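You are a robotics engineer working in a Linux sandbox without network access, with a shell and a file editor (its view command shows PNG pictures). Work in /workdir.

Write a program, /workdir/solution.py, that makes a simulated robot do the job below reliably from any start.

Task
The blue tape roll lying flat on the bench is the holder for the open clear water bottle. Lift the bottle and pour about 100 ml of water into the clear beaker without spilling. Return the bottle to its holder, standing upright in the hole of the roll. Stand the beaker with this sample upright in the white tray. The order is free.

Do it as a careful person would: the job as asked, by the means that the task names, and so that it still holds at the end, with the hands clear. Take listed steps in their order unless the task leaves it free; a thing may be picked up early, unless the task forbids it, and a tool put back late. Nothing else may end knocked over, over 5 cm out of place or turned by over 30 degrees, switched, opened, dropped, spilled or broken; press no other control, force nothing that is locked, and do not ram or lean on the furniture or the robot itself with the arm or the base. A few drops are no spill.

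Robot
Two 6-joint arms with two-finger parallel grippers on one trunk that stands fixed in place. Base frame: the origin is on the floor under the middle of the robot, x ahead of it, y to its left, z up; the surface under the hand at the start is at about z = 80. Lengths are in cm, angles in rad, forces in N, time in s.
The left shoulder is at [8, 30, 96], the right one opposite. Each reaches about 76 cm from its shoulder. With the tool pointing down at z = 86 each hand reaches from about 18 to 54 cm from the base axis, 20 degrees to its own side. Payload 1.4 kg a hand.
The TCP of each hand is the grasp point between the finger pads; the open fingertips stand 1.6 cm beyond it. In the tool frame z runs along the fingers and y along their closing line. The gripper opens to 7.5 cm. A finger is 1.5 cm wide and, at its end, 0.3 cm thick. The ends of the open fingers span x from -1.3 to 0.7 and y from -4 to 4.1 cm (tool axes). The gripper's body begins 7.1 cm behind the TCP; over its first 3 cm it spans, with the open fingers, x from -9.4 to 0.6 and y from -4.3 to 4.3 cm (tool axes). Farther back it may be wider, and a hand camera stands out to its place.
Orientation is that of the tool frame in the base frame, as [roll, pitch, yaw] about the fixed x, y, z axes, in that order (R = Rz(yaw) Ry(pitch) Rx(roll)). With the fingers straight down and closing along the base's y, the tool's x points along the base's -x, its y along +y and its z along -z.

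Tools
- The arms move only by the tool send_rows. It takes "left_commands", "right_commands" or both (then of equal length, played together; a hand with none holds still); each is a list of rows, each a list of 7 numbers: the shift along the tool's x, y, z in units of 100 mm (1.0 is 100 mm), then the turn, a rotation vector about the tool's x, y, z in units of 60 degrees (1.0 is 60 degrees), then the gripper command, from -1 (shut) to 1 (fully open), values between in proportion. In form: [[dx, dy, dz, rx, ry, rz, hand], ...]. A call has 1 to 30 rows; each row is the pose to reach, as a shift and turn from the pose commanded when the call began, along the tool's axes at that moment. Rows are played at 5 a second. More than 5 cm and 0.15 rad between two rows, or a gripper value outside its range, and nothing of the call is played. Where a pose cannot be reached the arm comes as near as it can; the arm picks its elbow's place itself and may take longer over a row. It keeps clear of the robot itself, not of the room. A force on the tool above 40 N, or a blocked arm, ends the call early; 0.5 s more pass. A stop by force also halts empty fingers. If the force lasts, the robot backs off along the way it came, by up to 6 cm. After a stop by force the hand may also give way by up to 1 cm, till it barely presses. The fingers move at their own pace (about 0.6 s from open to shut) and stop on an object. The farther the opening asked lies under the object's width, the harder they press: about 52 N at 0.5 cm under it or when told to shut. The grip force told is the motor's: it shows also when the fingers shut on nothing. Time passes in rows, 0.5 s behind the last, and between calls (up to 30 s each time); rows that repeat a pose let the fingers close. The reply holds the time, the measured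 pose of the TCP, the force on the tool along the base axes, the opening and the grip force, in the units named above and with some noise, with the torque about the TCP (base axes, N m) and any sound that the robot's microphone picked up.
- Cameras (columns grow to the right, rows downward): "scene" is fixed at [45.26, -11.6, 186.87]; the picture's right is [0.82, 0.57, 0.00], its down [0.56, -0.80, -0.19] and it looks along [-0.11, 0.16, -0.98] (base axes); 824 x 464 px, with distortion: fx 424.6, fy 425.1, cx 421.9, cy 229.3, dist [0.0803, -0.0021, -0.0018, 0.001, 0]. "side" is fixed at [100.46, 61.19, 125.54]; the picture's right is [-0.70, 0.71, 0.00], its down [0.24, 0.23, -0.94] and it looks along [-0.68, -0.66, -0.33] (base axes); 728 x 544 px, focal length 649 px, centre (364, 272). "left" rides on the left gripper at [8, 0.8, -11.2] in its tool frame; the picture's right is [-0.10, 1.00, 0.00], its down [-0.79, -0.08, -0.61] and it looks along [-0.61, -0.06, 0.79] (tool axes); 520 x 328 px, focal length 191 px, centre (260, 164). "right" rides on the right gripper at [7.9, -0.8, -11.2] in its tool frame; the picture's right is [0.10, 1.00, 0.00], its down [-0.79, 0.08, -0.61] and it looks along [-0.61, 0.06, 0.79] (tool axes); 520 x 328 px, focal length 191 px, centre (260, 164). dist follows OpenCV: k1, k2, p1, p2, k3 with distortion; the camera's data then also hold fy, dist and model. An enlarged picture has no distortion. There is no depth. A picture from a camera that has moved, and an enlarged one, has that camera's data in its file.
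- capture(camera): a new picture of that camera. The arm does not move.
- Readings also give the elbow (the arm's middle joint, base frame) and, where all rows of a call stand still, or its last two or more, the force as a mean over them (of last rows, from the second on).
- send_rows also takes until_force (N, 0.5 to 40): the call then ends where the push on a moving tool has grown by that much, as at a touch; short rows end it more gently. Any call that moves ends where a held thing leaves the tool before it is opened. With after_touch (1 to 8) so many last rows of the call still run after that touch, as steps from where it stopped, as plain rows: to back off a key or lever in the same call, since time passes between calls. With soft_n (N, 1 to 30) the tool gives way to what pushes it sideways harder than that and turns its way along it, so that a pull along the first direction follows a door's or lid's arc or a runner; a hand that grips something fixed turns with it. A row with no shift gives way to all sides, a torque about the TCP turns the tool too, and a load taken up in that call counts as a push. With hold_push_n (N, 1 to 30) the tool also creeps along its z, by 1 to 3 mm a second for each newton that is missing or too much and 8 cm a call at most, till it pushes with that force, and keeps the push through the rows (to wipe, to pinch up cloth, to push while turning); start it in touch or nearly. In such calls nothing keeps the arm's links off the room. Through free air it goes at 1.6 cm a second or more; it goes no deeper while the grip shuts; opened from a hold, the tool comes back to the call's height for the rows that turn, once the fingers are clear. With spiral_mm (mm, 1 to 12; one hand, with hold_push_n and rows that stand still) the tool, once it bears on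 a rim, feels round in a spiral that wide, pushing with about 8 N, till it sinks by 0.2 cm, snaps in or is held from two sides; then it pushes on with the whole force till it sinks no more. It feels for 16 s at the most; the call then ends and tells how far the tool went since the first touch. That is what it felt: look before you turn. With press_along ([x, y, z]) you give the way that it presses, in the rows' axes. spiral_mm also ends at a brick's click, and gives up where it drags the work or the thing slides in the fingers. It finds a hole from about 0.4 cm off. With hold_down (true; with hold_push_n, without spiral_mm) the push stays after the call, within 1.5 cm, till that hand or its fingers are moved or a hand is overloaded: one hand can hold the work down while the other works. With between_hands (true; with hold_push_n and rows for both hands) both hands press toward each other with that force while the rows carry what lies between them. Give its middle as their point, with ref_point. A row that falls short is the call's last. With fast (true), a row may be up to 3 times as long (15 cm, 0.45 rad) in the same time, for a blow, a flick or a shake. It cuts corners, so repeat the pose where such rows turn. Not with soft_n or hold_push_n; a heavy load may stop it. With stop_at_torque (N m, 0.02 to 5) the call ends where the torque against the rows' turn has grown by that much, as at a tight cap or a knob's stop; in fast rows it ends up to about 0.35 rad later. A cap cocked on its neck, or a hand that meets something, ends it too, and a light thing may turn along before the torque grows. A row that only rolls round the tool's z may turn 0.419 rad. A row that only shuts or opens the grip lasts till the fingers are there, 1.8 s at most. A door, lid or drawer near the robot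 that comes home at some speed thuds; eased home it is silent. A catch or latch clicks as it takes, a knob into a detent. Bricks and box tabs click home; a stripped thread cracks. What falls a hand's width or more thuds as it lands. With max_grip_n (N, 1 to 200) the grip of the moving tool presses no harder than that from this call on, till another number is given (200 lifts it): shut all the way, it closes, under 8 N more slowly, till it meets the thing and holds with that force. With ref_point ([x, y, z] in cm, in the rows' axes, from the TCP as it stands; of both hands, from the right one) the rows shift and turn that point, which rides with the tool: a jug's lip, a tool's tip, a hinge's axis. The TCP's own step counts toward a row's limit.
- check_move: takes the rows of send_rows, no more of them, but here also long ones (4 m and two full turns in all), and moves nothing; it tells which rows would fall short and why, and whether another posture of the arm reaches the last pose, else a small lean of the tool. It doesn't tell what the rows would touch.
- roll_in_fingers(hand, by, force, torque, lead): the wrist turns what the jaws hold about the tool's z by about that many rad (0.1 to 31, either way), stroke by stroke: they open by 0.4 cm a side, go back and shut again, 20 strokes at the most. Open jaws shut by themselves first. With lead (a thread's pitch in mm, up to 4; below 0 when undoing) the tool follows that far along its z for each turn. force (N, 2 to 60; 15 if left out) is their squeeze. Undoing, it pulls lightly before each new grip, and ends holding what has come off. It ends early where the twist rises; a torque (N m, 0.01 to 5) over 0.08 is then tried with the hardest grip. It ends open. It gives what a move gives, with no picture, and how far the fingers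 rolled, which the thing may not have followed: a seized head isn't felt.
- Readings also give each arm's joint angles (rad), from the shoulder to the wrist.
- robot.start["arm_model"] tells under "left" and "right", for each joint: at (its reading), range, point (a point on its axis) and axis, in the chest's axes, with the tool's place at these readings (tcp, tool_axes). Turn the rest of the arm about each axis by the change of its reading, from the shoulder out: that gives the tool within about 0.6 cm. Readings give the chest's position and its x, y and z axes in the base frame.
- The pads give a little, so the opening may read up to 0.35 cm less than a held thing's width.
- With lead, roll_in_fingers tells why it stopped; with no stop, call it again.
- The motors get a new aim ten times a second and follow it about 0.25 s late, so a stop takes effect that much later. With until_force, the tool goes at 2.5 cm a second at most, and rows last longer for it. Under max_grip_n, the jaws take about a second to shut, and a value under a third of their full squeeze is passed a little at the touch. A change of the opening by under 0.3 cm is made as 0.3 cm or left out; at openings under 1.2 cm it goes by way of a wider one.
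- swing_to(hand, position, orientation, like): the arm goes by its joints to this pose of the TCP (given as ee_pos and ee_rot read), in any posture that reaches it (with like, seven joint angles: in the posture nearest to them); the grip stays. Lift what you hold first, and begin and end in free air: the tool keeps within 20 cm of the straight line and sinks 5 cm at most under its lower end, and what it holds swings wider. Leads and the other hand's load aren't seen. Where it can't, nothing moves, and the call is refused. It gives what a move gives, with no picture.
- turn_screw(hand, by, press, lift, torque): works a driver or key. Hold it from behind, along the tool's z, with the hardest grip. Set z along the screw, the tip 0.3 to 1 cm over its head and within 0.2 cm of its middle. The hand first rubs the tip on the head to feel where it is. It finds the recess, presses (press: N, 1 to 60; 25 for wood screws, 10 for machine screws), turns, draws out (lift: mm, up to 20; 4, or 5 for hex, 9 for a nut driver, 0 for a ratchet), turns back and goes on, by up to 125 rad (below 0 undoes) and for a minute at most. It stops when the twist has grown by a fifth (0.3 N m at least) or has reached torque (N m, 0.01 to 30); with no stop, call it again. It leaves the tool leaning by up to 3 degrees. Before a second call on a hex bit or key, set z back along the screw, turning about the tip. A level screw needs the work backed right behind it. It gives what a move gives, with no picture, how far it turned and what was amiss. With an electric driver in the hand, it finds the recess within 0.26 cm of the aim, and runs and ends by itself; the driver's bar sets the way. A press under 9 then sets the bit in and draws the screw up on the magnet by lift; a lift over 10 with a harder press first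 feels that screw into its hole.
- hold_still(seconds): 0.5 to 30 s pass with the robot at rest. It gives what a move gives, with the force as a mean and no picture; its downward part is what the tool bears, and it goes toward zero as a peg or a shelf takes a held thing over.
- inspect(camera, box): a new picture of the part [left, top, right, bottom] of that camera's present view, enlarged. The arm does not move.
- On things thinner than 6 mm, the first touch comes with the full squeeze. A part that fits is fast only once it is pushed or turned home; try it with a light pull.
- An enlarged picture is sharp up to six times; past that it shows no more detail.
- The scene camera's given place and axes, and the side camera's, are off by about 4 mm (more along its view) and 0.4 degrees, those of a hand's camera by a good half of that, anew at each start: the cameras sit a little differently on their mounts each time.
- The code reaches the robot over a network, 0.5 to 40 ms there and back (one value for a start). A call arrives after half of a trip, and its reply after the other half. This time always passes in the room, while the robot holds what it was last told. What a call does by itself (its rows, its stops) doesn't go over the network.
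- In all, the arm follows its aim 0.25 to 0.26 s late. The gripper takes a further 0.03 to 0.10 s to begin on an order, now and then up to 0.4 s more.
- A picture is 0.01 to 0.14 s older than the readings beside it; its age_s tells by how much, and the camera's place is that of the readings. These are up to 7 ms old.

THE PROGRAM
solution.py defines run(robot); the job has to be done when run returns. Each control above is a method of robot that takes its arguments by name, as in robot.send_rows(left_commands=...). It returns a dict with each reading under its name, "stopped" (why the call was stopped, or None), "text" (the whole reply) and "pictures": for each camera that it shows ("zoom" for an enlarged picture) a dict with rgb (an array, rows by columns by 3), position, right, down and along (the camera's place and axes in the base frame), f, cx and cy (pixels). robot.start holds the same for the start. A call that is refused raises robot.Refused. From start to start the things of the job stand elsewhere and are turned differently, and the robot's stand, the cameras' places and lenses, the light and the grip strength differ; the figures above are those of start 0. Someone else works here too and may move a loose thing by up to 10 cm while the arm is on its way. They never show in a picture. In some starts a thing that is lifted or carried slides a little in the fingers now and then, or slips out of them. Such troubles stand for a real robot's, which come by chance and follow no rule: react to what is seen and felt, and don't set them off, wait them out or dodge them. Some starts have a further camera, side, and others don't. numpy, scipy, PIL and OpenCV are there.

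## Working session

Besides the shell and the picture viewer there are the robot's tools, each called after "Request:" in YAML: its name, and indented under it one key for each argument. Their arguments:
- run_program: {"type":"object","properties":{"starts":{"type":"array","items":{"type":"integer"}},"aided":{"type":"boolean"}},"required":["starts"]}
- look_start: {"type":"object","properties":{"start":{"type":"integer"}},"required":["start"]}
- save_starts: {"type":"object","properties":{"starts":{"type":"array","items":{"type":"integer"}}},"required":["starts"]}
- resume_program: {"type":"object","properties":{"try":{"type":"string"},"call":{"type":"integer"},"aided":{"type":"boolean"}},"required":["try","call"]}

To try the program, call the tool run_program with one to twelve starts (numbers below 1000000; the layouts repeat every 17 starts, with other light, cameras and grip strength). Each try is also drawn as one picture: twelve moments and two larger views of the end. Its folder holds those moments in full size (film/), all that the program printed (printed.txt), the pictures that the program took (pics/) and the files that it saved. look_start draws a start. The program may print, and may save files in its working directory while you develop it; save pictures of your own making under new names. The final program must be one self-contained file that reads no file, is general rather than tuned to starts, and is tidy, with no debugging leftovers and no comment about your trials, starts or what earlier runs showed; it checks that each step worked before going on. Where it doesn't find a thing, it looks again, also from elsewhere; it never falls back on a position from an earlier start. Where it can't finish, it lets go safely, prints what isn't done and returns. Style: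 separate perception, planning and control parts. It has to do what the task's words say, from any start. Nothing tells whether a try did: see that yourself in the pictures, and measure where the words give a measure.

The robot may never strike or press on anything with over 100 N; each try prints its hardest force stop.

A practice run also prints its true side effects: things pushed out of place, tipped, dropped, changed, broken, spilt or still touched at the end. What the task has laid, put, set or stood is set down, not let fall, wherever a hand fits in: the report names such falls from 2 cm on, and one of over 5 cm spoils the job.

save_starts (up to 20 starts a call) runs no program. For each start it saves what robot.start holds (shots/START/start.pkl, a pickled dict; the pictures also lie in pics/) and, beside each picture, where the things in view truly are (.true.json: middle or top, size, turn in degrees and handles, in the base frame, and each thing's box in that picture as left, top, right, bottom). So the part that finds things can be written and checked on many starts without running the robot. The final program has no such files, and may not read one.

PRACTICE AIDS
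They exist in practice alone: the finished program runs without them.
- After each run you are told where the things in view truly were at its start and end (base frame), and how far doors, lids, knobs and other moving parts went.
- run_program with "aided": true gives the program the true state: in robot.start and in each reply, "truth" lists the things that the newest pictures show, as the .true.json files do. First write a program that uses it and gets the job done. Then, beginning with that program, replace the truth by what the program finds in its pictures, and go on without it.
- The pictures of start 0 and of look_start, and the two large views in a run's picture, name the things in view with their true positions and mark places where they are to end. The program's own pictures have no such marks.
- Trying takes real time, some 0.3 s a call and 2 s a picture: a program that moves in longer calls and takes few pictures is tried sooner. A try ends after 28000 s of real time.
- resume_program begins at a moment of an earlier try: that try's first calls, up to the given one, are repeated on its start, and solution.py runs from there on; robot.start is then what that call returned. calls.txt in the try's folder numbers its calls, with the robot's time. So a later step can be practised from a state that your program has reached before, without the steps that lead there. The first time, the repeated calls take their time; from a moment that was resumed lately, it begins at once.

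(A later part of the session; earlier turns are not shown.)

View /workdir/v/a.png

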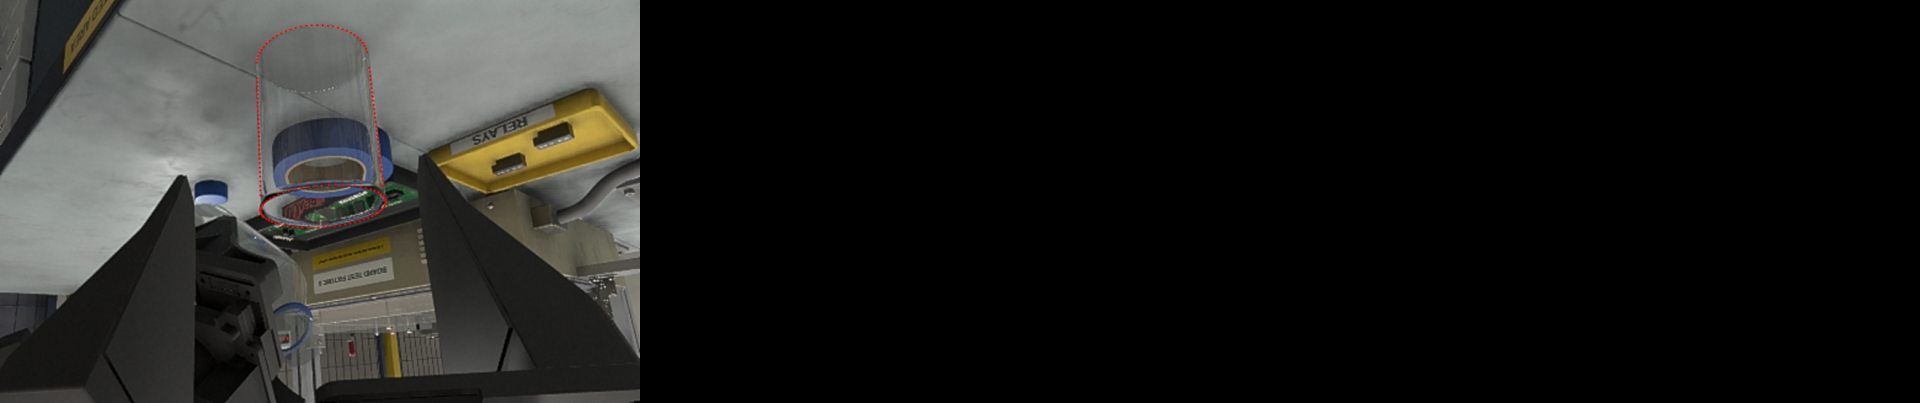

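```bash
cd /workdir && ls && wc -l src/*.py && cat mk.sh && cat sub.py
```

```text
an1.py
an2.py
base.py
brief.py
crop.py
dev.py
e1.py
e2.py
e3.py
e4.py
e5.py
e6.py
final.py
fit0.py
harness.py
inject1.py
kin.py
kinc.py
mk.sh
mont.py
pics
rep.sh
runs
shots
solution.py
src
src_016
start0
sub.py
summ.py
t1.py
t10.py
t11.py
t12.py
t13.py
t14.py
t15.py
t16.py
t17.py
t18.py
t19.py
t2.py
t20.py
t21.py
t22.py
t23.py
t3.py
t4.py
t5.py
t6.py
t7.py
t8.py
t9.py
tools.py
v
  143 src/a_geometry.py
  224 src/b_vision.py
  232 src/c_things.py
  224 src/d_arm.py
  146 src/e_plan.py
  328 src/f_job.py
 1297 total
#!/bin/bash
cd /workdir; cat src/[a-f]_*.py > final.py
if [ "$1" = final ]; then cp final.py solution.py; else cat final.py harness.py > solution.py; fi
python3 -c "import ast;ast.parse(open('/workdir/solution.py').read())" && wc -l final.py
def sub(path, old, new):
    path='/workdir/'+path
    s=open(path).read(); assert s.count(old)==1,(path,old[:60],s.count(old)); open(path,'w').write(s.replace(old,new))
def between(path, a, b, new):
    path='/workdir/'+path
    s=open(path).read(); assert s.count(a)==1,(a,s.count(a)); i=s.index(a); j=s.index(b,i+1) if b else len(s); open(path,'w').write(s[:i]+new+s[j:])
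```

```bash
cd /workdir && cat src/a_geometry.py src/b_vision.py
```

```text
"""Pour 100 ml from the bottle into the beaker, put the bottle back in its roll, stand the beaker in the tray.

Lengths are in cm, angles in rad, forces in N and volumes in ml. A pose is a 4 x 4 matrix.
"""
import copy
from dataclasses import dataclass

import cv2
import numpy as np
from scipy import ndimage
from scipy.spatial.transform import Rotation

# ======================================================================================================
# The things of the job, and geometry
# ======================================================================================================

SAMPLE_ML = 100.0
BENCH_Z = 80.0
WORK_AREA = ((22.0, 74.0), (-45.0, 48.0))           # x and y: what the hands can reach of the bench

ROLL_RADIUS, ROLL_CORE_RADIUS, ROLL_HEIGHT = 5.6, 4.1, 2.5
BOTTLE_RADIUS, BOTTLE_HEIGHT, BOTTLE_SHOULDER, MOUTH_RADIUS = 3.4, 16.8, 11.8, 1.35
SHOULDER_SLOPE = 0.68                               # by how much the bottle narrows for each cm above its shoulder
HEEL_RADIUS, HEEL_HEIGHT = 3.2, 0.28                # the outline of the bottle's rounded foot
COLLAR_RADIUS, COLLAR_HEIGHT = 1.55, 15.05          # the blue ring on the bottle's neck
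BEAKER_RADIUS, BEAKER_BORE, BEAKER_HEIGHT = 3.4, 3.22, 9.5
BEAKER_ML_A_CM = 33.4                               # by its graduation
RIM_RADIUS, RIM_HEIGHT = 3.43, 9.45                 # the dark line of the beaker's glass bead
TRAY_HALF, TRAY_HEIGHT, TRAY_FLOOR = np.array([6.75, 5.75]), 3.5, 0.4

PALM_EDGE = np.array([0.6, 0.0, -6.7])              # in the tool's frame: past it the gripper hides what it holds

UP = np.array([0.0, 0.0, 1.0])
deg = np.radians


class Trouble(Exception):
    """A step could not be done."""


def unit(v):
    return v / (np.linalg.norm(v, axis=-1, keepdims=True) + 1e-12)


def turn(vector):
    return Rotation.from_rotvec(vector).as_matrix()


def turn_vector(matrix):
    return Rotation.from_matrix(matrix).as_rotvec()


def make_pose(position=(0, 0, 0), axes=np.eye(3)):
    pose = np.eye(4)
    pose[:3, :3], pose[:3, 3] = axes, position
    return pose


def inverse(pose):
    return make_pose(-pose[:3, :3].T @ pose[:3, 3], pose[:3, :3].T)


def apply(pose, points):
    return np.asarray(points, float) @ pose[:3, :3].T + pose[:3, 3]


def shifted(pose, shift):
    return make_pose(pose[:3, 3] + shift, pose[:3, :3])


def between(a, b, share):
    axes = a[:3, :3] @ turn(share * turn_vector(a[:3, :3].T @ b[:3, :3]))
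    return make_pose(a[:3, 3] + share * (b[:3, 3] - a[:3, 3]), axes)


def distance(a, b):
    return float(np.linalg.norm(np.asarray(a) - np.asarray(b)))


def separation(a, b):
    """How far two poses are apart, with a turn counted as the way of a point 25 cm out."""
    return max(distance(a[:3, 3], b[:3, 3]), 25 * np.linalg.norm(turn_vector(a[:3, :3].T @ b[:3, :3])))


def heading(angle):
    return np.array([np.cos(angle), np.sin(angle), 0.0])


def bearing(vector):
    return float(np.arctan2(vector[1], vector[0]))


def spot(xy, height=0.0):
    """The point at a height over a place on the bench."""
    return np.array([xy[0], xy[1], BENCH_Z + height])


def attitude(yaw, pitch, roll=0.0):
    """Tool axes with the fingers heading along yaw, dipped by pitch, and the hand's camera underneath."""
    z = heading(yaw) * np.cos(pitch) - UP * np.sin(pitch)
    y = heading(yaw + np.pi / 2)
    return np.column_stack([np.cross(y, z), y, z]) @ turn(roll * UP)


class Chain:
    """Kinematics of one arm in the base frame, over the joints that move."""

    def __init__(self, model, chest):
        self.moving = [i for i, axis in enumerate(model["axis"]) if np.linalg.norm(axis) > 0.5]
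        self.rest = np.array(model["at"])[self.moving]
        self.low, self.high = np.array(model["range"])[self.moving].T
        self.points = apply(chest, np.array(model["point"])[self.moving])
        self.axes = unit(np.array(model["axis"])[self.moving] @ chest[:3, :3].T)
        axes = Rotation.from_matrix(np.array(model["tool_axes"]).T).as_matrix()
        self.tool = chest @ make_pose(model["tcp"], axes)

    def layout(self, joints):
        """The tool's pose, and a point on each joint's axis with its direction."""
        carried, points, axes = np.eye(4), [], []
        for point, axis, spin in zip(self.points, self.axes, turn(self.axes * (joints - self.rest)[:, None])):
            points.append(apply(carried, point))
            axes.append(carried[:3, :3] @ axis)
            carried = carried @ make_pose(point - spin @ point, spin)
        return carried @ self.tool, np.array(points), np.array(axes)

    def pose(self, joints):
        return self.layout(joints)[0]

    def solve(self, goal, joints):
        """Joint angles for a pose, near the given ones, and by how much they miss it."""
        for _ in range(40):
            pose, points, axes = self.layout(joints)
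            error = np.r_[goal[:3, 3] - pose[:3, 3], 20 * turn_vector(goal[:3, :3] @ pose[:3, :3].T)]
            if np.linalg.norm(error) < 0.002:
                break
            slope = np.vstack([np.cross(axes, pose[:3, 3] - points).T, 20 * axes.T])
            step = np.linalg.solve(slope.T @ slope + 0.5 * np.eye(len(joints)), slope.T @ error)
            joints = np.clip(joints + step / max(1, abs(step).max() / 0.3), self.low, self.high)
        return joints, float(np.linalg.norm(error))

    def room(self, joints):
        """How far the joints are from their nearest end."""
        return float(np.minimum(joints - self.low, self.high - joints).min())


# ======================================================================================================
# Perception: pictures, and fitting the outlines of known shapes to them
# ======================================================================================================

WAYS = 36       # directions that a search tells apart


class View:
    """A picture with its camera."""

    def __init__(self, picture):
        self.rgb = np.asarray(picture["rgb"])
        axes = np.column_stack([picture["right"], picture["down"], picture["along"]])
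        self.pose = make_pose(picture["position"], Rotation.from_matrix(axes).as_matrix())
        self.focal = np.array([picture["f"], picture.get("fy") or picture["f"]], float)
        self.middle = np.array([picture["cx"], picture["cy"]]) - 0.5
        self.bend = picture.get("dist")
        self.size = np.array(self.rgb.shape[1::-1])
        self._maps = {}

    @property
    def eye(self):
        return self.pose[:3, 3]

    def placed(self, pose):
        """The same picture, taken to be seen from another pose."""
        other = copy.copy(self)
        other.pose = pose
        return other

    def depth(self, points):
        return np.maximum((points - self.eye) @ self.pose[:3, 2], 1.0)

    def project(self, points):
        flat = ((points - self.eye) @ self.pose[:3, :2]) / self.depth(points)[..., None]
        if self.bend is not None:
            k1, k2, p1, p2, k3 = self.bend
            x, y = flat[..., 0], flat[..., 1]
            r2 = np.minimum(x * x + y * y, 4.0)
            swell = 1 + r2 * (k1 + r2 * (k2 + r2 * k3))
            flat = np.stack([x * swell + 2 * p1 * x * y + p2 * (r2 + 2 * x * x),
                             y * swell + 2 * p2 * x * y + p1 * (r2 + 2 * y * y)], -1)
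        return self.middle + self.focal * flat

    def map(self, name):
        """One number for each pixel, little changed by exposure: 'blue', or the logarithms 'light', 'red', 'white'."""
        if name not in self._maps:
            red, green, blue = cv2.split(cv2.GaussianBlur(self.rgb.astype(np.float32), (0, 0), 0.6))
            total = red + green + blue + 40
            if name == "light":
                self._maps[name] = np.log(total)
            elif name == "red":
                self._maps[name] = np.log((2 * red + 20) / (green + blue + 20))
            elif name == "blue":
                self._maps[name] = (blue - (red + green) / 2) / total
            else:
                least, most = np.min([red, green, blue], 0), np.max([red, green, blue], 0)
                self._maps[name] = np.log(np.maximum(2 * least - most, 0) + 60)
        return self._maps[name]

    def sample(self, name, pixels):
        """The map's values at these pixels; NaN outside the picture."""
        return ndimage.map_coordinates(self.map(name), [pixels[..., 1], pixels[..., 0]], order=1, cval=np.nan)

    def shows(self, points):
        pixels = self.project(points)
        return ((pixels > 5) & (pixels < self.size - 6)).all(-1)

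    def box_round(self, points):
        """The part of the picture that holds these points, for enlarging."""
        pixels = self.project(points)
        low = np.clip(pixels.min(0) - 3, 0, self.size - 30)
        return [int(v) for v in (*low, *np.clip(pixels.max(0) + 4, low + 30, self.size))]


class Camera:
    """Takes the pictures of one of the robot's cameras."""

    def __init__(self, robot, name):
        self.robot, self.name = robot, name
        self.lens = View(robot.start["pictures"][name])

    def look(self, points=None, pose=None):
        """A new picture; with points, enlarged round them as they show from this pose or from the camera's first."""
        if points is None:
            return View(self.robot.capture(camera=self.name)["pictures"][self.name])
        box = (self.lens if pose is None else self.lens.placed(pose)).box_round(points)
        return View(self.robot.inspect(camera=self.name, box=box)["pictures"]["zoom"])


@dataclass
class Outline:
    """Points of a shape that show in a view as a step or as a thin line in one of its maps."""
    view: View
    points: np.ndarray
    tangents: np.ndarray    # seen in the picture, the shape's inside is to the right of them
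    map: str
    kind: str               # 'high inside', 'low inside', 'step', 'high line', 'low line' or 'line'
    contrast: float         # the least that counts
    blur: float = 0.05      # cm

    def trace(self):
        """Pixels of the points, outward normals there, and pixels to the cm."""
        pixels = self.view.project(self.points)
        along = unit(self.view.project(self.points + 0.01 * self.tangents) - pixels)
        return pixels, along[:, ::-1] * [-1, 1], self.view.focal[0] / self.view.depth(self.points)

    def response(self, reach):
        """Offsets (cm) along the normals, and how well the picture fits at each of them for each point."""
        pixels, normals, scale = self.trace()
        blur = max(self.blur, 0.8 / np.median(scale))
        step = blur / 2
        count = int(np.ceil(reach / step)) + 6
        offsets = np.arange(-count, count + 1) * step
        values = self.view.sample(self.map, pixels[:, None] + offsets[:, None] * (normals * scale[:, None])[:, None])
        fall = -5 * ndimage.gaussian_filter1d(values, 2, order=1, mode="nearest", truncate=3)[:, 5:-5]
        ridge = 10 * np.diff(ndimage.gaussian_filter1d(-values, 2, mode="nearest", truncate=3), 2)[:, 4:-4]
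        return offsets[5:-5], np.nan_to_num(self.match(fall, ridge))

    def match(self, fall, ridge):
        """How strongly it shows where the map falls outward by so much and stands out by so much."""
        polarity = {"high": np.positive, "low": np.negative}.get(self.kind.split()[0], np.abs)
        return polarity(ridge) - 0.7 * abs(fall) if "line" in self.kind else polarity(fall)

    def answers(self, plane, blur):
        """How well it fits (0 to 1) at each cell of a plane of map values, for each way that its normal may point."""
        blur = max(blur, 1.0)
        dx, dy = np.gradient(ndimage.gaussian_filter(plane, blur))
        (dxx, dxy), dyy = np.gradient(dx), np.gradient(dy, axis=1)
        answers = [self.match(-2.5 * blur * (c * dx + s * dy),
                              -3 * blur ** 2 * (c * c * dxx + 2 * c * s * dxy + s * s * dyy))
                   for c, s, _ in map(heading, np.arange(WAYS) * 2 * np.pi / WAYS)]
        return np.clip(np.nan_to_num(answers) / (1.5 * self.contrast), 0, 1).astype(np.float32)

    def measure(self, reach):
        """How far out (cm) the outline truly lies at each point, and whether it was seen there."""
        offsets, answer = self.response(reach)
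        rows = np.arange(len(answer))
        tops = (answer[:, 1:-1] >= answer[:, :-2]) & (answer[:, 1:-1] >= answer[:, 2:])
        merit = tops * np.minimum(answer[:, 1:-1], 5 * self.contrast + 0.1 * answer[:, 1:-1])
        best = 1 + np.argmax(merit * (1 - 0.4 * (offsets[1:-1] / offsets[-1]) ** 2), 1)
        before, peak, after = (answer[rows, best + i] for i in (-1, 0, 1))
        fine = np.clip(0.5 * (before - after) / np.minimum(before - 2 * peak + after, -1e-9), -1, 1)
        return offsets[best] + fine * (offsets[1] - offsets[0]), (peak > self.contrast) & tops[rows, best - 1]


@dataclass
class Fit:
    values: np.ndarray
    spread: np.ndarray      # covariance
    seen: list              # for each outline, the share of its points in the picture that lie on it


def fit_outlines(outlines, prior, spread, reach, start=None):
    """Adjust the parameters of outlines(values), from a Gaussian prior, in searches that narrow from reach (cm)."""
    values = np.array(prior if start is None else start, float)
    stiffness = np.linalg.inv(spread)
    for reach in np.geomspace(reach, 0.2, 5):
        now = outlines(values)
        pixels, normals, scale = (np.concatenate(part) for part in zip(*(o.trace() for o in now)))
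        offset, seen = (np.concatenate(part) for part in zip(*(o.measure(reach) for o in now)))
        noise = np.concatenate([np.full(len(o.points), 0.05 + 0.7 * o.blur) for o in now])
        slope = np.column_stack([((all_pixels(outlines(values + 1e-4 * e)) - pixels) * normals).sum(1) / scale / 1e-4
                                 for e in np.eye(len(values))])
        step, miss = np.zeros(len(values)), offset
        for tolerance in np.geomspace(reach, reach / 5, 8):
            weight = seen / (1 + (miss / np.maximum(tolerance, 0.7 * noise)) ** 2) ** 2 / noise ** 2
            firmness = slope.T @ (slope * weight[:, None]) + stiffness
            step = np.linalg.solve(firmness, slope.T @ (weight * offset) + stiffness @ (prior - values))
            miss = offset - slope @ step
        values = values + step
    good = np.split(seen & (abs(miss) < noise), np.cumsum([len(o.points) for o in now])[:-1])
    shares = [g.sum() / max(o.view.shows(o.points).sum(), len(g) / 3) for g, o in zip(good, now)]
    return Fit(values, np.linalg.inv(firmness), shares)


def all_pixels(outlines):
    return np.concatenate([outline.view.project(outline.points) for outline in outlines])


def best_shifts(outlines, reach, count):
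    """The shifts in the picture (pixels) that lay the outlines best on it, within so many cm at the shapes."""
    view, cell = outlines[0].view, max(1, int(0.1 * np.median(outlines[0].trace()[2])))
    half = int(reach * np.median(outlines[0].trace()[2]) / cell) + 1
    score = np.zeros((2 * half + 1,) * 2)
    for outline in outlines:
        pixels, normals, scale = outline.trace()
        answers = outline.answers(view.map(outline.map)[::cell, ::cell].T, outline.blur * np.median(scale) / cell)
        answers = np.pad(answers, ((0, 0), (2 * half, 2 * half), (2 * half, 2 * half)))
        for (i, j), normal in zip(np.rint(pixels / cell).astype(int) + half, normals):
            patch = answers[way_index(normal), max(i, 0):i + 2 * half + 1, max(j, 0):j + 2 * half + 1]
            score += patch if patch.shape == score.shape else 0
    return [cell * (np.array(peak) - half) for peak in peaks(score, count, 6)]


def way_index(direction):
    return round(bearing(direction) * WAYS / (2 * np.pi)) % WAYS


def peaks(score, count, apart):
    """The cells with the highest values, each so many cells from the others."""
    score, found = score.copy(), []
    for _ in range(count):
        i, j = np.unravel_index(np.argmax(score), score.shape)
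        score[max(i - apart, 0):i + apart + 1, max(j - apart, 0):j + apart + 1] = -1
        found.append((i, j))
    return found


def fit_widely(outlines, prior, spread, reach, leading=1):
    """Fit outlines that may lie far from the prior: start from the shifts that suit the leading ones best."""
    def centre(values):
        return all_pixels(outlines(values)[:leading]).mean(0)

    fits = [fit_outlines(outlines, prior, spread, min(reach, 0.8))]
    for shift in best_shifts(outlines(prior)[:leading], reach, 3) if reach > 0.8 else ():
        start, goal = np.array(prior, float), centre(prior) + shift
        for _ in range(3):
            slope = np.column_stack([(centre(start + 1e-4 * e) - centre(start)) / 1e-4 for e in np.eye(len(start))])
            start += spread @ slope.T @ np.linalg.solve(slope @ spread @ slope.T, goal - centre(start))
        fits.append(fit_outlines(outlines, prior, spread, np.clip(reach / 5, 0.5, 1.2), start))
    return max(fits, key=lambda fit: sum(fit.seen) + sum(fit.seen[:leading]))
```

```bash
cd /workdir && cat src/c_things.py
```

```text
# ======================================================================================================
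# Perception: the things of the job
# ======================================================================================================

def circle(pose, radius, height, angles):
    """Points and tangents of a circle round the z axis of a pose."""
    flat = np.column_stack([np.cos(angles), np.sin(angles), 0 * angles])
    return apply(pose, radius * flat + height * UP), np.cross(UP, flat) @ pose[:3, :3].T


def full_circle(count):
    return np.linspace(0, 2 * np.pi, count, endpoint=False)


def cylinder_parts(view, pose, radius, low, high, count):
    """The near arc of the foot, the far arc of the top and the two sides, as seen from above the foot."""
    eye = apply(inverse(pose), view.eye)
    facing, half = bearing(eye), np.arccos(min(0.99, radius / max(np.hypot(*eye[:2]), 1e-6)))
    spread = np.linspace(-0.95, 0.95, count)
    parts = [circle(pose, radius, low, facing + half * spread),
             circle(pose, radius, high, facing + np.pi + (np.pi - half) * spread)]
    heights = low + (high - low) * np.linspace(0.1, 0.9, max(4, int(3 * (high - low))))
    for side in (1, -1):
        points = apply(pose, radius * heading(facing + side * half) + heights[:, None] * UP)
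        parts.append((points, np.tile(side * pose[:3, 2], (len(points), 1))))
    return parts


def upper_sides(view, pose):
    """The bottle's sides just short of where the gripper hides them: its shoulder shows there once it slides down."""
    eye = apply(inverse(pose), view.eye)
    across = np.cross(PALM_EDGE - view.eye, [0, 1, 0])
    heights = across @ (view.eye - pose[:3, 3]) / (across @ pose[:3, 2]) - np.linspace(2.6, 0.1, 15)
    slopes = SHOULDER_SLOPE * (heights > BOTTLE_SHOULDER)
    radii = np.maximum(BOTTLE_RADIUS - slopes * (heights - BOTTLE_SHOULDER), MOUTH_RADIUS)
    half = np.arccos(np.clip((radii + slopes * (heights - eye[2])) / np.hypot(*eye[:2]), -1, 1))
    lines = [circle(pose, radii[:, None], heights[:, None], bearing(eye) + side * half)[0][::side] for side in (1, -1)]
    return joined((line, np.gradient(line, axis=0)) for line in lines)


def joined(parts):
    return tuple(np.concatenate(part) for part in zip(*parts))


def roll_outlines(view, pose):
    core = circle(pose, ROLL_CORE_RADIUS, ROLL_HEIGHT, full_circle(48))
    outside = joined(cylinder_parts(view, pose, ROLL_RADIUS, 0, ROLL_HEIGHT, 32))
    return [Outline(view, *core, "blue", "low inside", 0.08), Outline(view, *outside, "blue", "high inside", 0.06)]


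def collar_outlines(view, pose):
    collar = circle(pose, COLLAR_RADIUS, COLLAR_HEIGHT, full_circle(32))
    return [Outline(view, *collar, "blue", "high line", 0.025, 0.12)]


def standing_bottle_outlines(view, pose):
    sides = joined(cylinder_parts(view, pose, BOTTLE_RADIUS, ROLL_HEIGHT + 0.5, BOTTLE_SHOULDER, 2)[2:])
    return collar_outlines(view, pose) + [Outline(view, *sides, "light", "step", 0.05)]


def held_bottle_outlines(view, pose):
    heel = [part[2:-2] for part in cylinder_parts(view, pose, HEEL_RADIUS, HEEL_HEIGHT, 7.0, 32)[0]]
    sides = joined(cylinder_parts(view, pose, BOTTLE_RADIUS, 0, BOTTLE_SHOULDER, 2)[2:])
    return [Outline(view, *part, "light", "step", 0.05) for part in (heel, sides, upper_sides(view, pose))]


def rim_outlines(view, pose, count=64):
    return [Outline(view, *circle(pose, RIM_RADIUS, RIM_HEIGHT, full_circle(count)), "light", "low line", 0.06, 0.09)]


def beaker_outlines(view, pose):
    foot, _, *sides = cylinder_parts(view, pose, BEAKER_RADIUS, 0, BEAKER_HEIGHT, 32)
    return rim_outlines(view, pose) + [Outline(view, *part, "light", "low inside", 0.025, 0.07)
                                       for part in (joined(sides), foot)]


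def held_beaker_outlines(view, pose):
    foot, _, *sides = cylinder_parts(view, pose, BEAKER_RADIUS, 0, 7.0, 32)
    return [Outline(view, *foot, "light", "low inside", 0.04, 0.07),
            Outline(view, *joined(sides), "light", "step", 0.05),
            Outline(view, *circle(pose, RIM_RADIUS, RIM_HEIGHT, full_circle(40)), "light", "line", 0.06, 0.07)]


def tray_outlines(view, pose):
    corners = np.array([[1, -1], [1, 1], [-1, 1], [-1, -1], [1, -1]]) * TRAY_HALF
    corners = apply(pose, np.column_stack([corners, [TRAY_HEIGHT] * 5]))
    shares = np.linspace(0.1, 0.9, 14)[:, None]
    edges = [(a + shares * (b - a), np.tile(unit(b - a), (len(shares), 1))) for a, b in zip(corners, corners[1:])]
    return [Outline(view, *joined(edges), "white", "high line", 0.05, 0.2)]


def finger_outlines(view):
    """The edges of the open fingers near their ends, for a view placed in the tool's frame."""
    inner = np.array([[0.24, 3.75, 1.5], [-0.12, 3.76, 1.5], [-0.4, 3.77, 1.5], [-0.68, 3.79, 1.5]])
    outer = np.array([[0.6, 4.16, 0.92], [0.6, 4.26, 0.37], [0.6, 4.4, -0.39], [0.6, 4.6, -1.31]])
    edge = np.vstack([inner[::-1], [[0.54, 3.98, 1.6]], outer])
    outlines = []
    for side in (1, -1):
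        points = (edge * [1, side, 1])[::side]
        outlines.append(Outline(view, points, np.gradient(points, axis=0), "light", "low inside", 0.15))
    return outlines


def camera_mount(view):
    """The pose of a hand's camera in the tool's frame, corrected by where the open fingers show in its picture."""
    fit = fit_outlines(lambda shift: finger_outlines(view.placed(shifted(view.pose, shift))), np.zeros(3),
                       0.2 ** 2 * np.eye(3), 0.6)
    return shifted(view.pose, fit.values) if min(fit.seen) > 0.5 else view.pose


@dataclass(eq=False)
class Thing:
    """Something that stands on the bench. The first of its outlines is flat and shows from above."""
    name: str
    outlines: object        # (view, pose) -> list of Outline, as it shows from afar,
    near_outlines: object   # to a hand that reaches for it,
    held_outlines: object   # and to the hand that holds it: its foot, its sides and its upper part
    radius: float
    height: float
    turns: tuple = (0.0,)   # the headings to try
    pose: np.ndarray = None

    @property
    def foot(self):
        return self.pose[:3, 3]

    def hull(self, pose, margin, top=np.inf):
        """Points that enclose it, or its part below a height."""
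        return np.vstack([circle(pose, self.radius + margin, height, full_circle(12))[0]
                          for height in (-margin / 2, min(top, self.height) + margin / 2)])

    def guesses(self, view, count=4, cell=0.2):
        """The poses on the bench at which its flat outline matches a picture best."""
        model = self.outlines(view, make_pose(spot((0, 0))))[0]
        pad = int(self.radius / cell) + 2
        xs, ys = (np.arange(low - pad * cell, high + pad * cell, cell) for low, high in WORK_AREA)
        grid = np.stack(np.meshgrid(xs, ys, model.points[0, 2], indexing="ij"), -1)[:, :, 0]
        answers = model.answers(view.sample(model.map, view.project(grid)), model.blur / cell)
        rows, columns = len(xs) - 2 * pad, len(ys) - 2 * pad
        scores = np.zeros((len(self.turns), rows, columns), np.float32)
        for score, spin in zip(scores, turn(np.outer(self.turns, UP))):
            for point, normal in zip(model.points @ spin.T, np.cross(model.tangents, UP) @ spin.T):
                i, j = pad + np.rint(point[:2] / cell).astype(int)
                score += answers[way_index(normal), i:i + rows, j:j + columns]
        return [make_pose(spot((xs[i + pad], ys[j + pad])), turn(self.turns[np.argmax(scores[:, i, j])] * UP))
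                for i, j in peaks(scores.max(0), count, 10)]

    def close_look(self, camera, pose):
        """A rough pose made exact by an enlarged picture, and the share of its outlines that shows there."""
        def moved(values):
            return make_pose(pose[:3, 3] + [*values[:2], 0], turn(values[2] * UP) @ pose[:3, :3])

        view = camera.look(self.hull(pose, 2.5))
        spread = np.diag([1.0, 1.0, 0.1 if len(self.turns) > 1 else 1e-4]) ** 2
        fit = fit_outlines(lambda values: self.outlines(view, moved(values)), np.zeros(3), spread, 0.9)
        return moved(fit.values), np.mean(fit.seen)

    def search(self, camera, view, others):
        """Its pose, wherever it is in a picture of this camera but not on top of the others, or None."""
        for guess in self.guesses(view):
            if all(other.pose is None or distance(guess[:3, 3], other.foot) > other.radius for other in others):
                pose, seen = self.close_look(camera, guess)
                if seen > 0.6:
                    return pose
        return None


def seat_in_hand(view, held, outlines):
    """The pose, in the tool's frame, of a thing that may have slid down and swung about the closing line, or None."""
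    def slid(values):
        return make_pose(held[:3, :3] @ values[:3], turn(values[3:])) @ held

    def placed(values):
        return outlines(view, slid(values))

    def score(fit):
        shown = [view.shows(outline.points).mean() > 0.3 for outline in placed(fit.values)]
        return np.average(np.where(shown, fit.seen, 0.4), weights=(2, 1, 3)) - 0.015 * abs(fit.values[2])

    spread = np.diag([0.25, 0.1, 2.0, 0.015, 0.04, 0.012]) ** 2
    fits = [fit_outlines(placed, np.zeros(6), spread, 0.6, [0, 0, -down, 0, 0, 0]) for down in np.arange(0, 4, 0.75)]
    best = max(fits, key=score)
    return slid(best.values) if score(best) > 0.45 else None


def beaker_seen(view, beaker):
    """The share of the beaker's outlines that shows where it is thought to be."""
    fit = fit_outlines(lambda shift: beaker_outlines(view, shifted(beaker, shift)), np.zeros(3),
                       0.1 ** 2 * np.eye(3), 0.3)
    return np.mean(fit.seen)


def spout_bearing(view, beaker):
    """Which way the spout points: there the rim's line leaves its circle."""
    angles = full_circle(120)
    offsets, answer = rim_outlines(view, beaker, len(angles))[0].response(0.6)
    answer = np.clip(answer, 0, 0.5)
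    gain = sum(np.roll(answer[:, np.argmin(abs(offsets - bulge))] - answer[:, np.argmin(abs(offsets))], step)
               for step, bulge in zip(range(-3, 4), (0.15, 0.25, 0.34, 0.38, 0.34, 0.25, 0.15)))
    return angles[np.argmax(gain)] + bearing(beaker[:3, 0])


def collar_offset(view, bottle):
    """How far the bottle's neck is from where it is thought to be, or None."""
    fit = fit_widely(lambda shift: collar_outlines(view, shifted(bottle, shift)), np.zeros(3),
                     0.6 ** 2 * np.eye(3), 2.5)
    return fit.values if fit.seen[0] > 0.4 else None


def water_seen(view, beaker, least, most):
    """The volume in the beaker, if it shows between these bounds, else None.

    The water's surface is darker and less red than what lies round it. Its edge is sought on the near and the far
    wall at once, and may slosh up on the one as it goes down on the other.
    """
    heights = np.arange(-0.5, 7.0, 0.025)

    def edge(wall, way):
        angles = bearing(view.eye - beaker[:3, 3]) + wall + np.linspace(-1.15, 1.15, 60)
        pixels = view.project(circle(beaker, BEAKER_BORE, 0, angles)[0] + heights[:, None, None] * UP)
        rises = [ndimage.gaussian_filter(view.sample(name, pixels), (blur, 0.7), order=(1, 0)) * blur / contrast
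                 for name, blur, contrast in (("light", 4, 0.08), ("red", 6, 0.04))]
        return np.clip(2.5 * way * np.nan_to_num(rises), -0.3, 1).mean((0, 2))

    near, far = edge(0.0, -1), edge(np.pi, 1)
    score = np.max([(0.6 * np.roll(near, slosh) + 0.4 * np.minimum(np.roll(far, -slosh), np.roll(near, slosh) + 0.15))
                    * (1 - 0.0015 * slosh ** 2) for slosh in range(-10, 11)], 0)
    volumes = heights * BEAKER_ML_A_CM
    score[(volumes < max(least, 9)) | (volumes > most)] = 0
    return volumes[np.argmax(score)] if score.max() > 0.3 else None
```

```bash
cd /workdir && cat src/d_arm.py src/e_plan.py
```

```text
# ======================================================================================================
# Control: one soft arm
# ======================================================================================================

class Arm:
    """Moves a hand to true poses: makes up for sag under load, joint friction and the error of the readings."""

    GIVE = np.array([1 / 58, 1 / 58, 1 / 58, 1 / 10, 1 / 10, 1 / 10]) / 100    # rad per N cm
    FRICTION = np.array([3.5, 6.0, 5.5, 5.5, 5.0, 4.5]) / 1000                  # rad of command
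    JITTER = 0.003                                                              # rad, of where a joint stops
    ERROR = np.r_[0.008, 0.01, 0.012, 0.05, 0.045, 0.06, 0.7, 0.7, 0.4]         # joints (rad), then base (cm)
    SQUEEZE = 50                                                                # N

    def __init__(self, robot, name):
        self.robot, self.name = robot, name
        start = robot.start
        chest = make_pose(start["chest position"], np.array(start["chest axes"]).T)
        self.chain = Chain(start["arm_model"][name], chest)
        self.side = np.sign(self.chain.points[0, 1])                            # 1 for left, -1 for right
        self.wrist = apply(inverse(self.chain.tool), self.chain.points[-1])     # in the tool's frame
        self.read(start)
        self.aim = self.chain.pose(self.joints)     # the pose that the robot was last told
        self.command = self.wanted = self.joints    # the joint angles of that pose, and those that it is to lead to
        self.way = np.zeros(6)                      # which way each joint last went
        self.trim = np.zeros(7)                     # each joint's standing offset, then the load's weight
        self.trim_spread = np.diag([0.004 ** 2] * 6 + [0.0])
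        self.load_point = np.zeros(3)               # the load's centre, in the tool's frame
        self.grip = 1.0
        self.error = np.zeros(9)
        self.error_spread = np.diag(self.ERROR ** 2)
        self.calibrated_at = self.joints
        self.held = None                            # the pose of what it holds, in the tool's frame
        self.camera = Camera(robot, name)
        self.told_mount = inverse(self.aim) @ self.camera.lens.pose
        self.mount = camera_mount(self.camera.lens.placed(self.told_mount))

    def read(self, reply):
        name = self.name
        axes = Rotation.from_euler("xyz", reply[name + "_ee_rot"]).as_matrix()
        rough = np.array(reply[name + "_joint angles"])[self.chain.moving]
        self.joints, _ = self.chain.solve(make_pose(reply[name + "_ee_pos"], axes), rough)
        self.opening = reply[name + "_opening"]
        self.squeeze = reply[name + "_finger_force"]

    def pose(self, error=None, joints=None):
        """Where the hand truly is."""
        error = self.error if error is None else error
        return shifted(self.chain.pose((self.joints if joints is None else joints) + error[:6]), error[6:])

    def heading_to(self, point):
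        return bearing(point - self.chain.points[0])

    def joints_for(self, pose, near):
        """The readings at which the hand truly has this pose, and by how much they miss it."""
        joints, miss = self.chain.solve(shifted(pose, -self.error[6:]), near + self.error[:6])
        return joints - self.error[:6], miss

    @property
    def weight(self):
        return self.trim[6]

    def set_load(self, weight, doubt=0.0):
        self.trim[6] = weight
        self.trim_spread[6, :] = self.trim_spread[:, 6] = 0
        self.trim_spread[6, 6] = doubt ** 2

    def sag(self, joints):
        """How far each joint gives for each newton of load."""
        pose, points, axes = self.chain.layout(joints)
        return self.GIVE * (np.cross(axes, apply(pose, self.load_point) - points) @ -UP)

    def play(self, path, weights=None, hold=0, **options):
        """Go through joint angles, one set a row, bearing the given weights on the way."""
        aims = []
        for i, joints in enumerate(path):
            step = joints - self.wanted
            self.way = np.where(abs(step) > 0.0012, np.sign(step), self.way)
            self.wanted = np.where(abs(step) > 0.0012, joints, self.wanted)
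            weight = self.weight if weights is None else weights[i]
            self.command = joints - self.trim[:6] - weight * self.sag(joints) + self.FRICTION * self.way
            self.command = np.clip(self.command, self.chain.low + 0.01, self.chain.high - 0.01)
            aims.append(self.chain.pose(self.command))
        self.send(aims + aims[-1:] * hold, **options)

    def send(self, aims, **options):
        aims = [between(a, b, share) for a, b in zip([self.aim] + aims, aims)
                for share in np.linspace(0, 1, 2 + int(separation(a, b) / 3.5))[1:]]
        for first in range(0, len(aims), 30):
            rows = []
            for aim in aims[first:first + 30]:
                change = inverse(self.aim) @ aim
                rows.append(np.r_[change[:3, 3] / 10, turn_vector(change[:3, :3]) / deg(60), self.grip].tolist())
            reply = self.robot.send_rows(**{self.name + "_commands": rows}, **options)
            self.aim = aim
            self.read(reply)
            lost = self.held is not None and not self.holds()
            if lost:
                self.forget_load()
            if reply["stopped"] or any("out of reach" in key for key in reply):
                self.start_afresh()
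                raise Trouble(f"the {self.name} arm was stopped: {reply['stopped'] or 'out of reach'}")
            if lost:
                raise Trouble(f"the {self.name} hand has lost its hold")

    def start_afresh(self):
        """A move that ends early leaves the arm told to be where it is."""
        self.command = self.wanted = self.joints
        self.way, self.aim = np.zeros(6), self.chain.pose(self.joints)
        self.trim_spread[:6, :6] += 0.01 ** 2 * np.eye(6)

    def holds(self):
        return self.grip < 0 and 6.1 < self.opening < 7.4

    def forget_load(self):
        self.held = None
        self.set_load(0.0)

    def learn(self):
        """At rest in free air: update the joints' offsets and the load's weight from where they stopped."""
        slope = np.column_stack([np.eye(6), self.sag(self.joints)])
        surprise = self.joints - (self.command - self.FRICTION * self.way) - slope @ self.trim
        spread = self.trim_spread + np.diag([0.0015 ** 2] * 6 + [0.0])
        gain = spread @ slope.T @ np.linalg.inv(slope @ spread @ slope.T + self.JITTER ** 2 * np.eye(6))
        self.trim = np.clip(self.trim + gain @ surprise, [-0.06] * 6 + [0.0], [0.06] * 6 + [6.0])
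        self.trim_spread = spread - gain @ slope @ spread

    def route(self, poses, pace):
        """Joint angles along straight lines through the poses, starting and ending gently."""
        poses = [self.pose(joints=self.wanted), *poses]
        marks = np.cumsum([0] + [1e-6 + separation(a, b) for a, b in zip(poses, poses[1:])])
        count = int(np.ceil(1.57 * marks[-1] / (0.2 * pace)))
        path, joints = [], self.wanted
        for mark in marks[-1] * (1 - np.cos(np.linspace(0, np.pi, count + 1)[1:])) / 2:
            leg = min(np.searchsorted(marks, mark) - 1, len(poses) - 2)
            share = (mark - marks[leg]) / (marks[leg + 1] - marks[leg])
            joints, miss = self.joints_for(between(poses[leg], poses[leg + 1], share), joints)
            if miss > 1.0:
                raise Trouble(f"the {self.name} hand cannot reach a place on its way")
            path.append(joints)
        return path

    def move(self, *poses, pace=14.0, within=None, hold=0):
        """Go through the poses in free air, at most at this pace (cm/s); then correct till within so many cm."""
        path = self.route(poses, pace)
        self.play(path, hold=hold)
        self.learn()
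        for _ in range(6 if within else 0):
            if distance(self.pose()[:3, 3], poses[-1][:3, 3]) < within:
                break
            self.wanted = self.joints
            self.play(path[-1:])
            self.learn()
        self.wanted = path[-1]

    def shift_load(self, pose, weight, pace=5.0):
        """Go to a pose while taking up a load, or while handing it over to what it stands on."""
        path = self.route([pose], pace)
        path += path[-1:] * max(0, 6 - len(path))
        self.play(path, weights=np.linspace(self.weight, weight, len(path)))
        self.set_load(weight)

    def touch_down(self, goal):
        """Lower the load toward a pose till it is borne. Returns how far above the pose that is."""
        def height():
            return self.pose()[2, 3] - goal[2, 3]

        touch = 0.0
        for level in np.arange(0.8, max(height() - 0.4, 1.0), 0.8)[::-1]:
            self.play(self.route([shifted(goal, level * UP)], pace=3))
            if height() > level + 0.65:
                touch = height()
                break
        for level in np.arange(touch - 0.3, -3.2, -0.7):
            self.shift_load(shifted(goal, level * UP), 0.0)
            if height() > level - 0.1:
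                break
        return height()

    def set_grip(self, grip):
        self.grip = float(grip)
        self.send([self.aim] * 7, max_grip_n=self.SQUEEZE)

    def release(self):
        self.forget_load()
        self.set_grip(1)
        self.learn()
        self.wanted = self.joints

    def look(self, points=None):
        """A picture from the hand's camera, enlarged round the given points."""
        view = self.camera.look(points, self.pose() @ self.mount)
        self.joints, _ = self.chain.solve(view.pose @ inverse(self.told_mount), self.joints)
        return view.placed(self.pose() @ self.mount)

    def doubt_place(self, by):
        """Allow for the next thing that the hand sights lying so many cm from where it was found."""
        self.error_spread = self.error_spread + np.diag([0.0] * 6 + [by ** 2, by ** 2, 0.0])

    def calibrate(self, thing, *others):
        """Learn the error of the readings from things at known places; False if the first of them is not there."""
        drift = 0.12 + 0.2 * min(1.0, abs(self.joints - self.calibrated_at).max())
        spread = self.error_spread + np.diag((drift * self.ERROR) ** 2)
        slope = np.column_stack([(apply(inverse(self.pose(self.error + 1e-4 * e)), thing.foot)
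                                  - apply(inverse(self.pose()), thing.foot)) / 1e-4 for e in np.eye(9)])
        reach = float(np.clip(3 * np.sqrt(np.linalg.eigvalsh(slope @ spread @ slope.T)[-1]), 0.6, 9.0))
        view = self.look(thing.hull(thing.pose, reach))

        def outlines(error):
            seen_from = view.placed(self.pose(error) @ self.mount)
            return [outline for t in (thing, *others) for outline in t.near_outlines(seen_from, t.pose)]

        fit = fit_widely(outlines, self.error, spread, reach, len(thing.outlines(view, thing.pose)))
        if np.mean(fit.seen[:len(thing.near_outlines(view, thing.pose))]) < 0.3:
            return False
        self.error, self.error_spread, self.calibrated_at = fit.values, fit.spread, self.joints
        return True

    def review_hold(self, thing):
        """See how the thing now sits in the fingers."""
        view = self.look(thing.hull(shifted(self.pose() @ self.held, -0.5 * UP), 1.5))
        held = seat_in_hand(view.placed(self.mount), self.held, thing.held_outlines)
        self.held = self.held if held is None else held


# ======================================================================================================
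# Planning: poses for the hands
# ======================================================================================================

BOTTLE_GRASP = (6.3, deg(27))       # height of the fingers on it, and their dip
BEAKER_GRASP = (6.5, deg(36))
POUR_DIP = deg(38)
HAND_CORNERS = np.array([[x, side * y, z] for side in (1, -1) for x, y, z in (
    (0, 4.1, 1.6), (0.6, 5.2, -2.5), (0.6, 6.4, -6.5), (-4.5, 6.4, -6.5), (-9, 6.4, -6.5), (0.6, 2, -9),
    (4.5, 1.5, -12), (9, 1.5, -11.2))])


def clearance(points, things):
    """The least gap between some points and the things on the bench."""
    gaps = [np.maximum(np.linalg.norm(points[:, :2] - thing.foot[:2], axis=1) - thing.radius,
                       points[:, 2] - thing.foot[2] - thing.height).min() for thing in things if thing.pose is not None]
    return min(gaps, default=np.inf)


def best_yaw(arm, target, poses_at, avoid=(), cost=lambda yaw: 0.0, offsets=range(-50, 51, 5)):
    """The heading for the hand, as near as may be to that of the arm, whose poses are in reach and clear of things."""
    def total(offset):
        yaw, penalty, joints = arm.heading_to(target) + deg(offset), abs(offset), arm.wanted
        for pose in poses_at(yaw):
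            joints, miss = arm.joints_for(pose, joints)
            penalty += 1000 * miss + 600 * max(0.0, 0.15 - arm.chain.room(joints))
            penalty += 30 * max(0.0, 1.5 - clearance(apply(pose, HAND_CORNERS), avoid))
        return penalty + cost(yaw)

    return arm.heading_to(target) + deg(min(offsets, key=total))


def grasp_pose(thing, grasp, yaw, back=0.0, up=0.0, more_dip=0.0):
    height, dip = grasp
    return make_pose(thing.foot + (height + up) * UP - back * heading(yaw), attitude(yaw, dip + more_dip))


def side_yaw(arm, pose_at, avoid, cost=lambda yaw: 0.0):
    """The heading with which the hand can come level up to pose_at(yaw), and leave it again."""
    def way_in(yaw):
        return [shifted(pose_at(yaw), up * UP - back * heading(yaw))
                for back, up in ((8, 2), (5.5, 0), (2.5, 0), (0, 0), (0, 7))]

    return best_yaw(arm, pose_at(0.0)[:3, 3], way_in, avoid, cost)


def spout_cost(spout):
    """Against headings that put the beaker's spout on the closing line, where it would fill the open fingers."""
    return lambda yaw: 8 * max(0.0, 35 - np.degrees(np.arcsin(abs(np.cos(yaw - spout)))))


def carrying_pose(held, foot, yaw):
    """The hand's pose that has a held thing upright with its foot at a point."""
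    return make_pose(foot, turn(yaw * UP)) @ inverse(held)


def leaving_poses(arm, swing):
    """The way for an empty hand out from between things, up, and aside, with the arm swung outward by so much."""
    here = arm.pose()
    back = -here[:3, 2] * [1, 1, 0]
    yaw = arm.side * swing
    rest = make_pose(spot(arm.chain.points[0] + 22.4 * heading(yaw), 21), attitude(yaw, deg(60)))
    if here[2, 3] > BENCH_Z + 19:
        return [rest]
    out = here[:3, 3] + 9 * back + 3 * UP
    above = make_pose(spot(out, 20), attitude(arm.heading_to(out), np.clip(np.arcsin(-here[2, 2]), deg(45), deg(75))))
    return [shifted(here, 4 * back + 0.7 * UP), make_pose(out, here[:3, :3]), above, rest]


def raised_pose(arm, height):
    """The hand's pose that has its load upright, at a height over where it is now."""
    load = arm.pose() @ arm.held
    return carrying_pose(arm.held, spot(load[:3, 3], height), bearing(load[:3, 0]))


def carrying_aside_poses(arm, swing):
    """The way for a loaded hand up and aside."""
    aside = spot(arm.chain.points[0] + 34 * heading(arm.side * swing), 11.5)
    return [raised_pose(arm, 11.5), carrying_pose(arm.held, aside, arm.side * swing)]


def beside(arm, roll, yaw, beaker):
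    """A place for the held bottle from which the hand's camera sees the whole roll."""
    places = [roll.foot - 3 * heading(yaw) + side * 9 * heading(yaw + np.pi / 2) for side in (-arm.side, arm.side)]
    return max(places, key=lambda place: min(clearance(place[None], [beaker]), 9.0))


def free_place(thing, others):
    """The place nearest to where a held thing stood that is clear of the others."""
    places = [thing.foot] + [thing.foot + away * heading(angle) for away in (6, 12) for angle in deg([90, 180, -90])]
    return max(places, key=lambda place: min(clearance(place[None], others), thing.radius + 1))


def watching_pose(arm, target, yaw, height, away, dip):
    """The hand's pose that has its camera at a height over the bench and so far from a thing."""
    axes = attitude(yaw, dip)
    return make_pose(spot(target, height) - away * heading(yaw) - axes @ arm.mount[:3, 3], axes)


def beaker_watching_poses(arm, beaker, tray):
    """A pose high enough to find the beaker from, then one from which its walls show against the bench."""
    far = np.clip((distance(beaker.foot[:2], arm.chain.points[0, :2]) - 48) / 18, 0, 1)

    def poses(yaw):
        return [watching_pose(arm, beaker.foot, yaw, 30 - 6 * far, 18 + 8 * far, deg(75 - 23 * far)),
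                watching_pose(arm, beaker.foot, yaw, 18, 24, deg(55))]

    def hidden(yaw):
        return 10 * max(0.0, -clearance(beaker.foot - np.linspace(3.5, 7, 4)[:, None] * heading(yaw), [tray]))

    return poses(best_yaw(arm, beaker.foot, poses, cost=hidden, offsets=range(-40, 16, 5)))


def pouring_pose(arm, held, beaker, tilt, swing):
    """The hand's pose that tips the bottle by so much, its lip coming down over the beaker's near half as it tips.

    The wrist rolls it toward the other arm's side; swing turns the hand away from the arm's own heading.
    """
    share = min(1.0, tilt / deg(62))
    dip = BOTTLE_GRASP[1] + share * (POUR_DIP - BOTTLE_GRASP[1])
    rolls = arm.side * np.linspace(0, 2.4, 60)
    tilts = np.arccos(np.clip([(attitude(0, dip, roll) @ held[:3, 2])[2] for roll in rolls], -1, 1))
    roll = np.interp(tilt, np.maximum.accumulate(tilts), rolls)
    over_rim = BEAKER_HEIGHT + 2.2 + 4.0 * np.cos(tilt)
    over_bench = 5.2 + BOTTLE_HEIGHT * np.cos(tilt) + (BOTTLE_RADIUS - MOUTH_RADIUS) * np.sin(tilt)
    yaw = arm.heading_to(beaker) + swing
    for _ in range(3):
        lip = spot(beaker, max(over_rim, over_bench)) + (1.2 + 9 * (1 - share)) * heading(yaw + arm.side * deg(90))
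        axes = attitude(yaw, dip, roll)
        along = axes @ held[:3, 2]
        mouth = lip + MOUTH_RADIUS * unit(UP - along * along[2])
        pose = make_pose(mouth - axes @ apply(held, BOTTLE_HEIGHT * UP), axes)
        yaw = arm.heading_to(apply(pose, arm.wrist)) + swing
    return pose


def pouring_swing(arm, beaker):
    """How far to turn the hand from the arm's heading so that it can tip the bottle all the way."""
    radial = arm.heading_to(beaker)

    def poses(yaw):
        return [pouring_pose(arm, arm.held, beaker, deg(tilt), yaw - radial) for tilt in (50, 94)]

    return best_yaw(arm, beaker, poses, offsets=range(-30, 31, 5)) - radial
```

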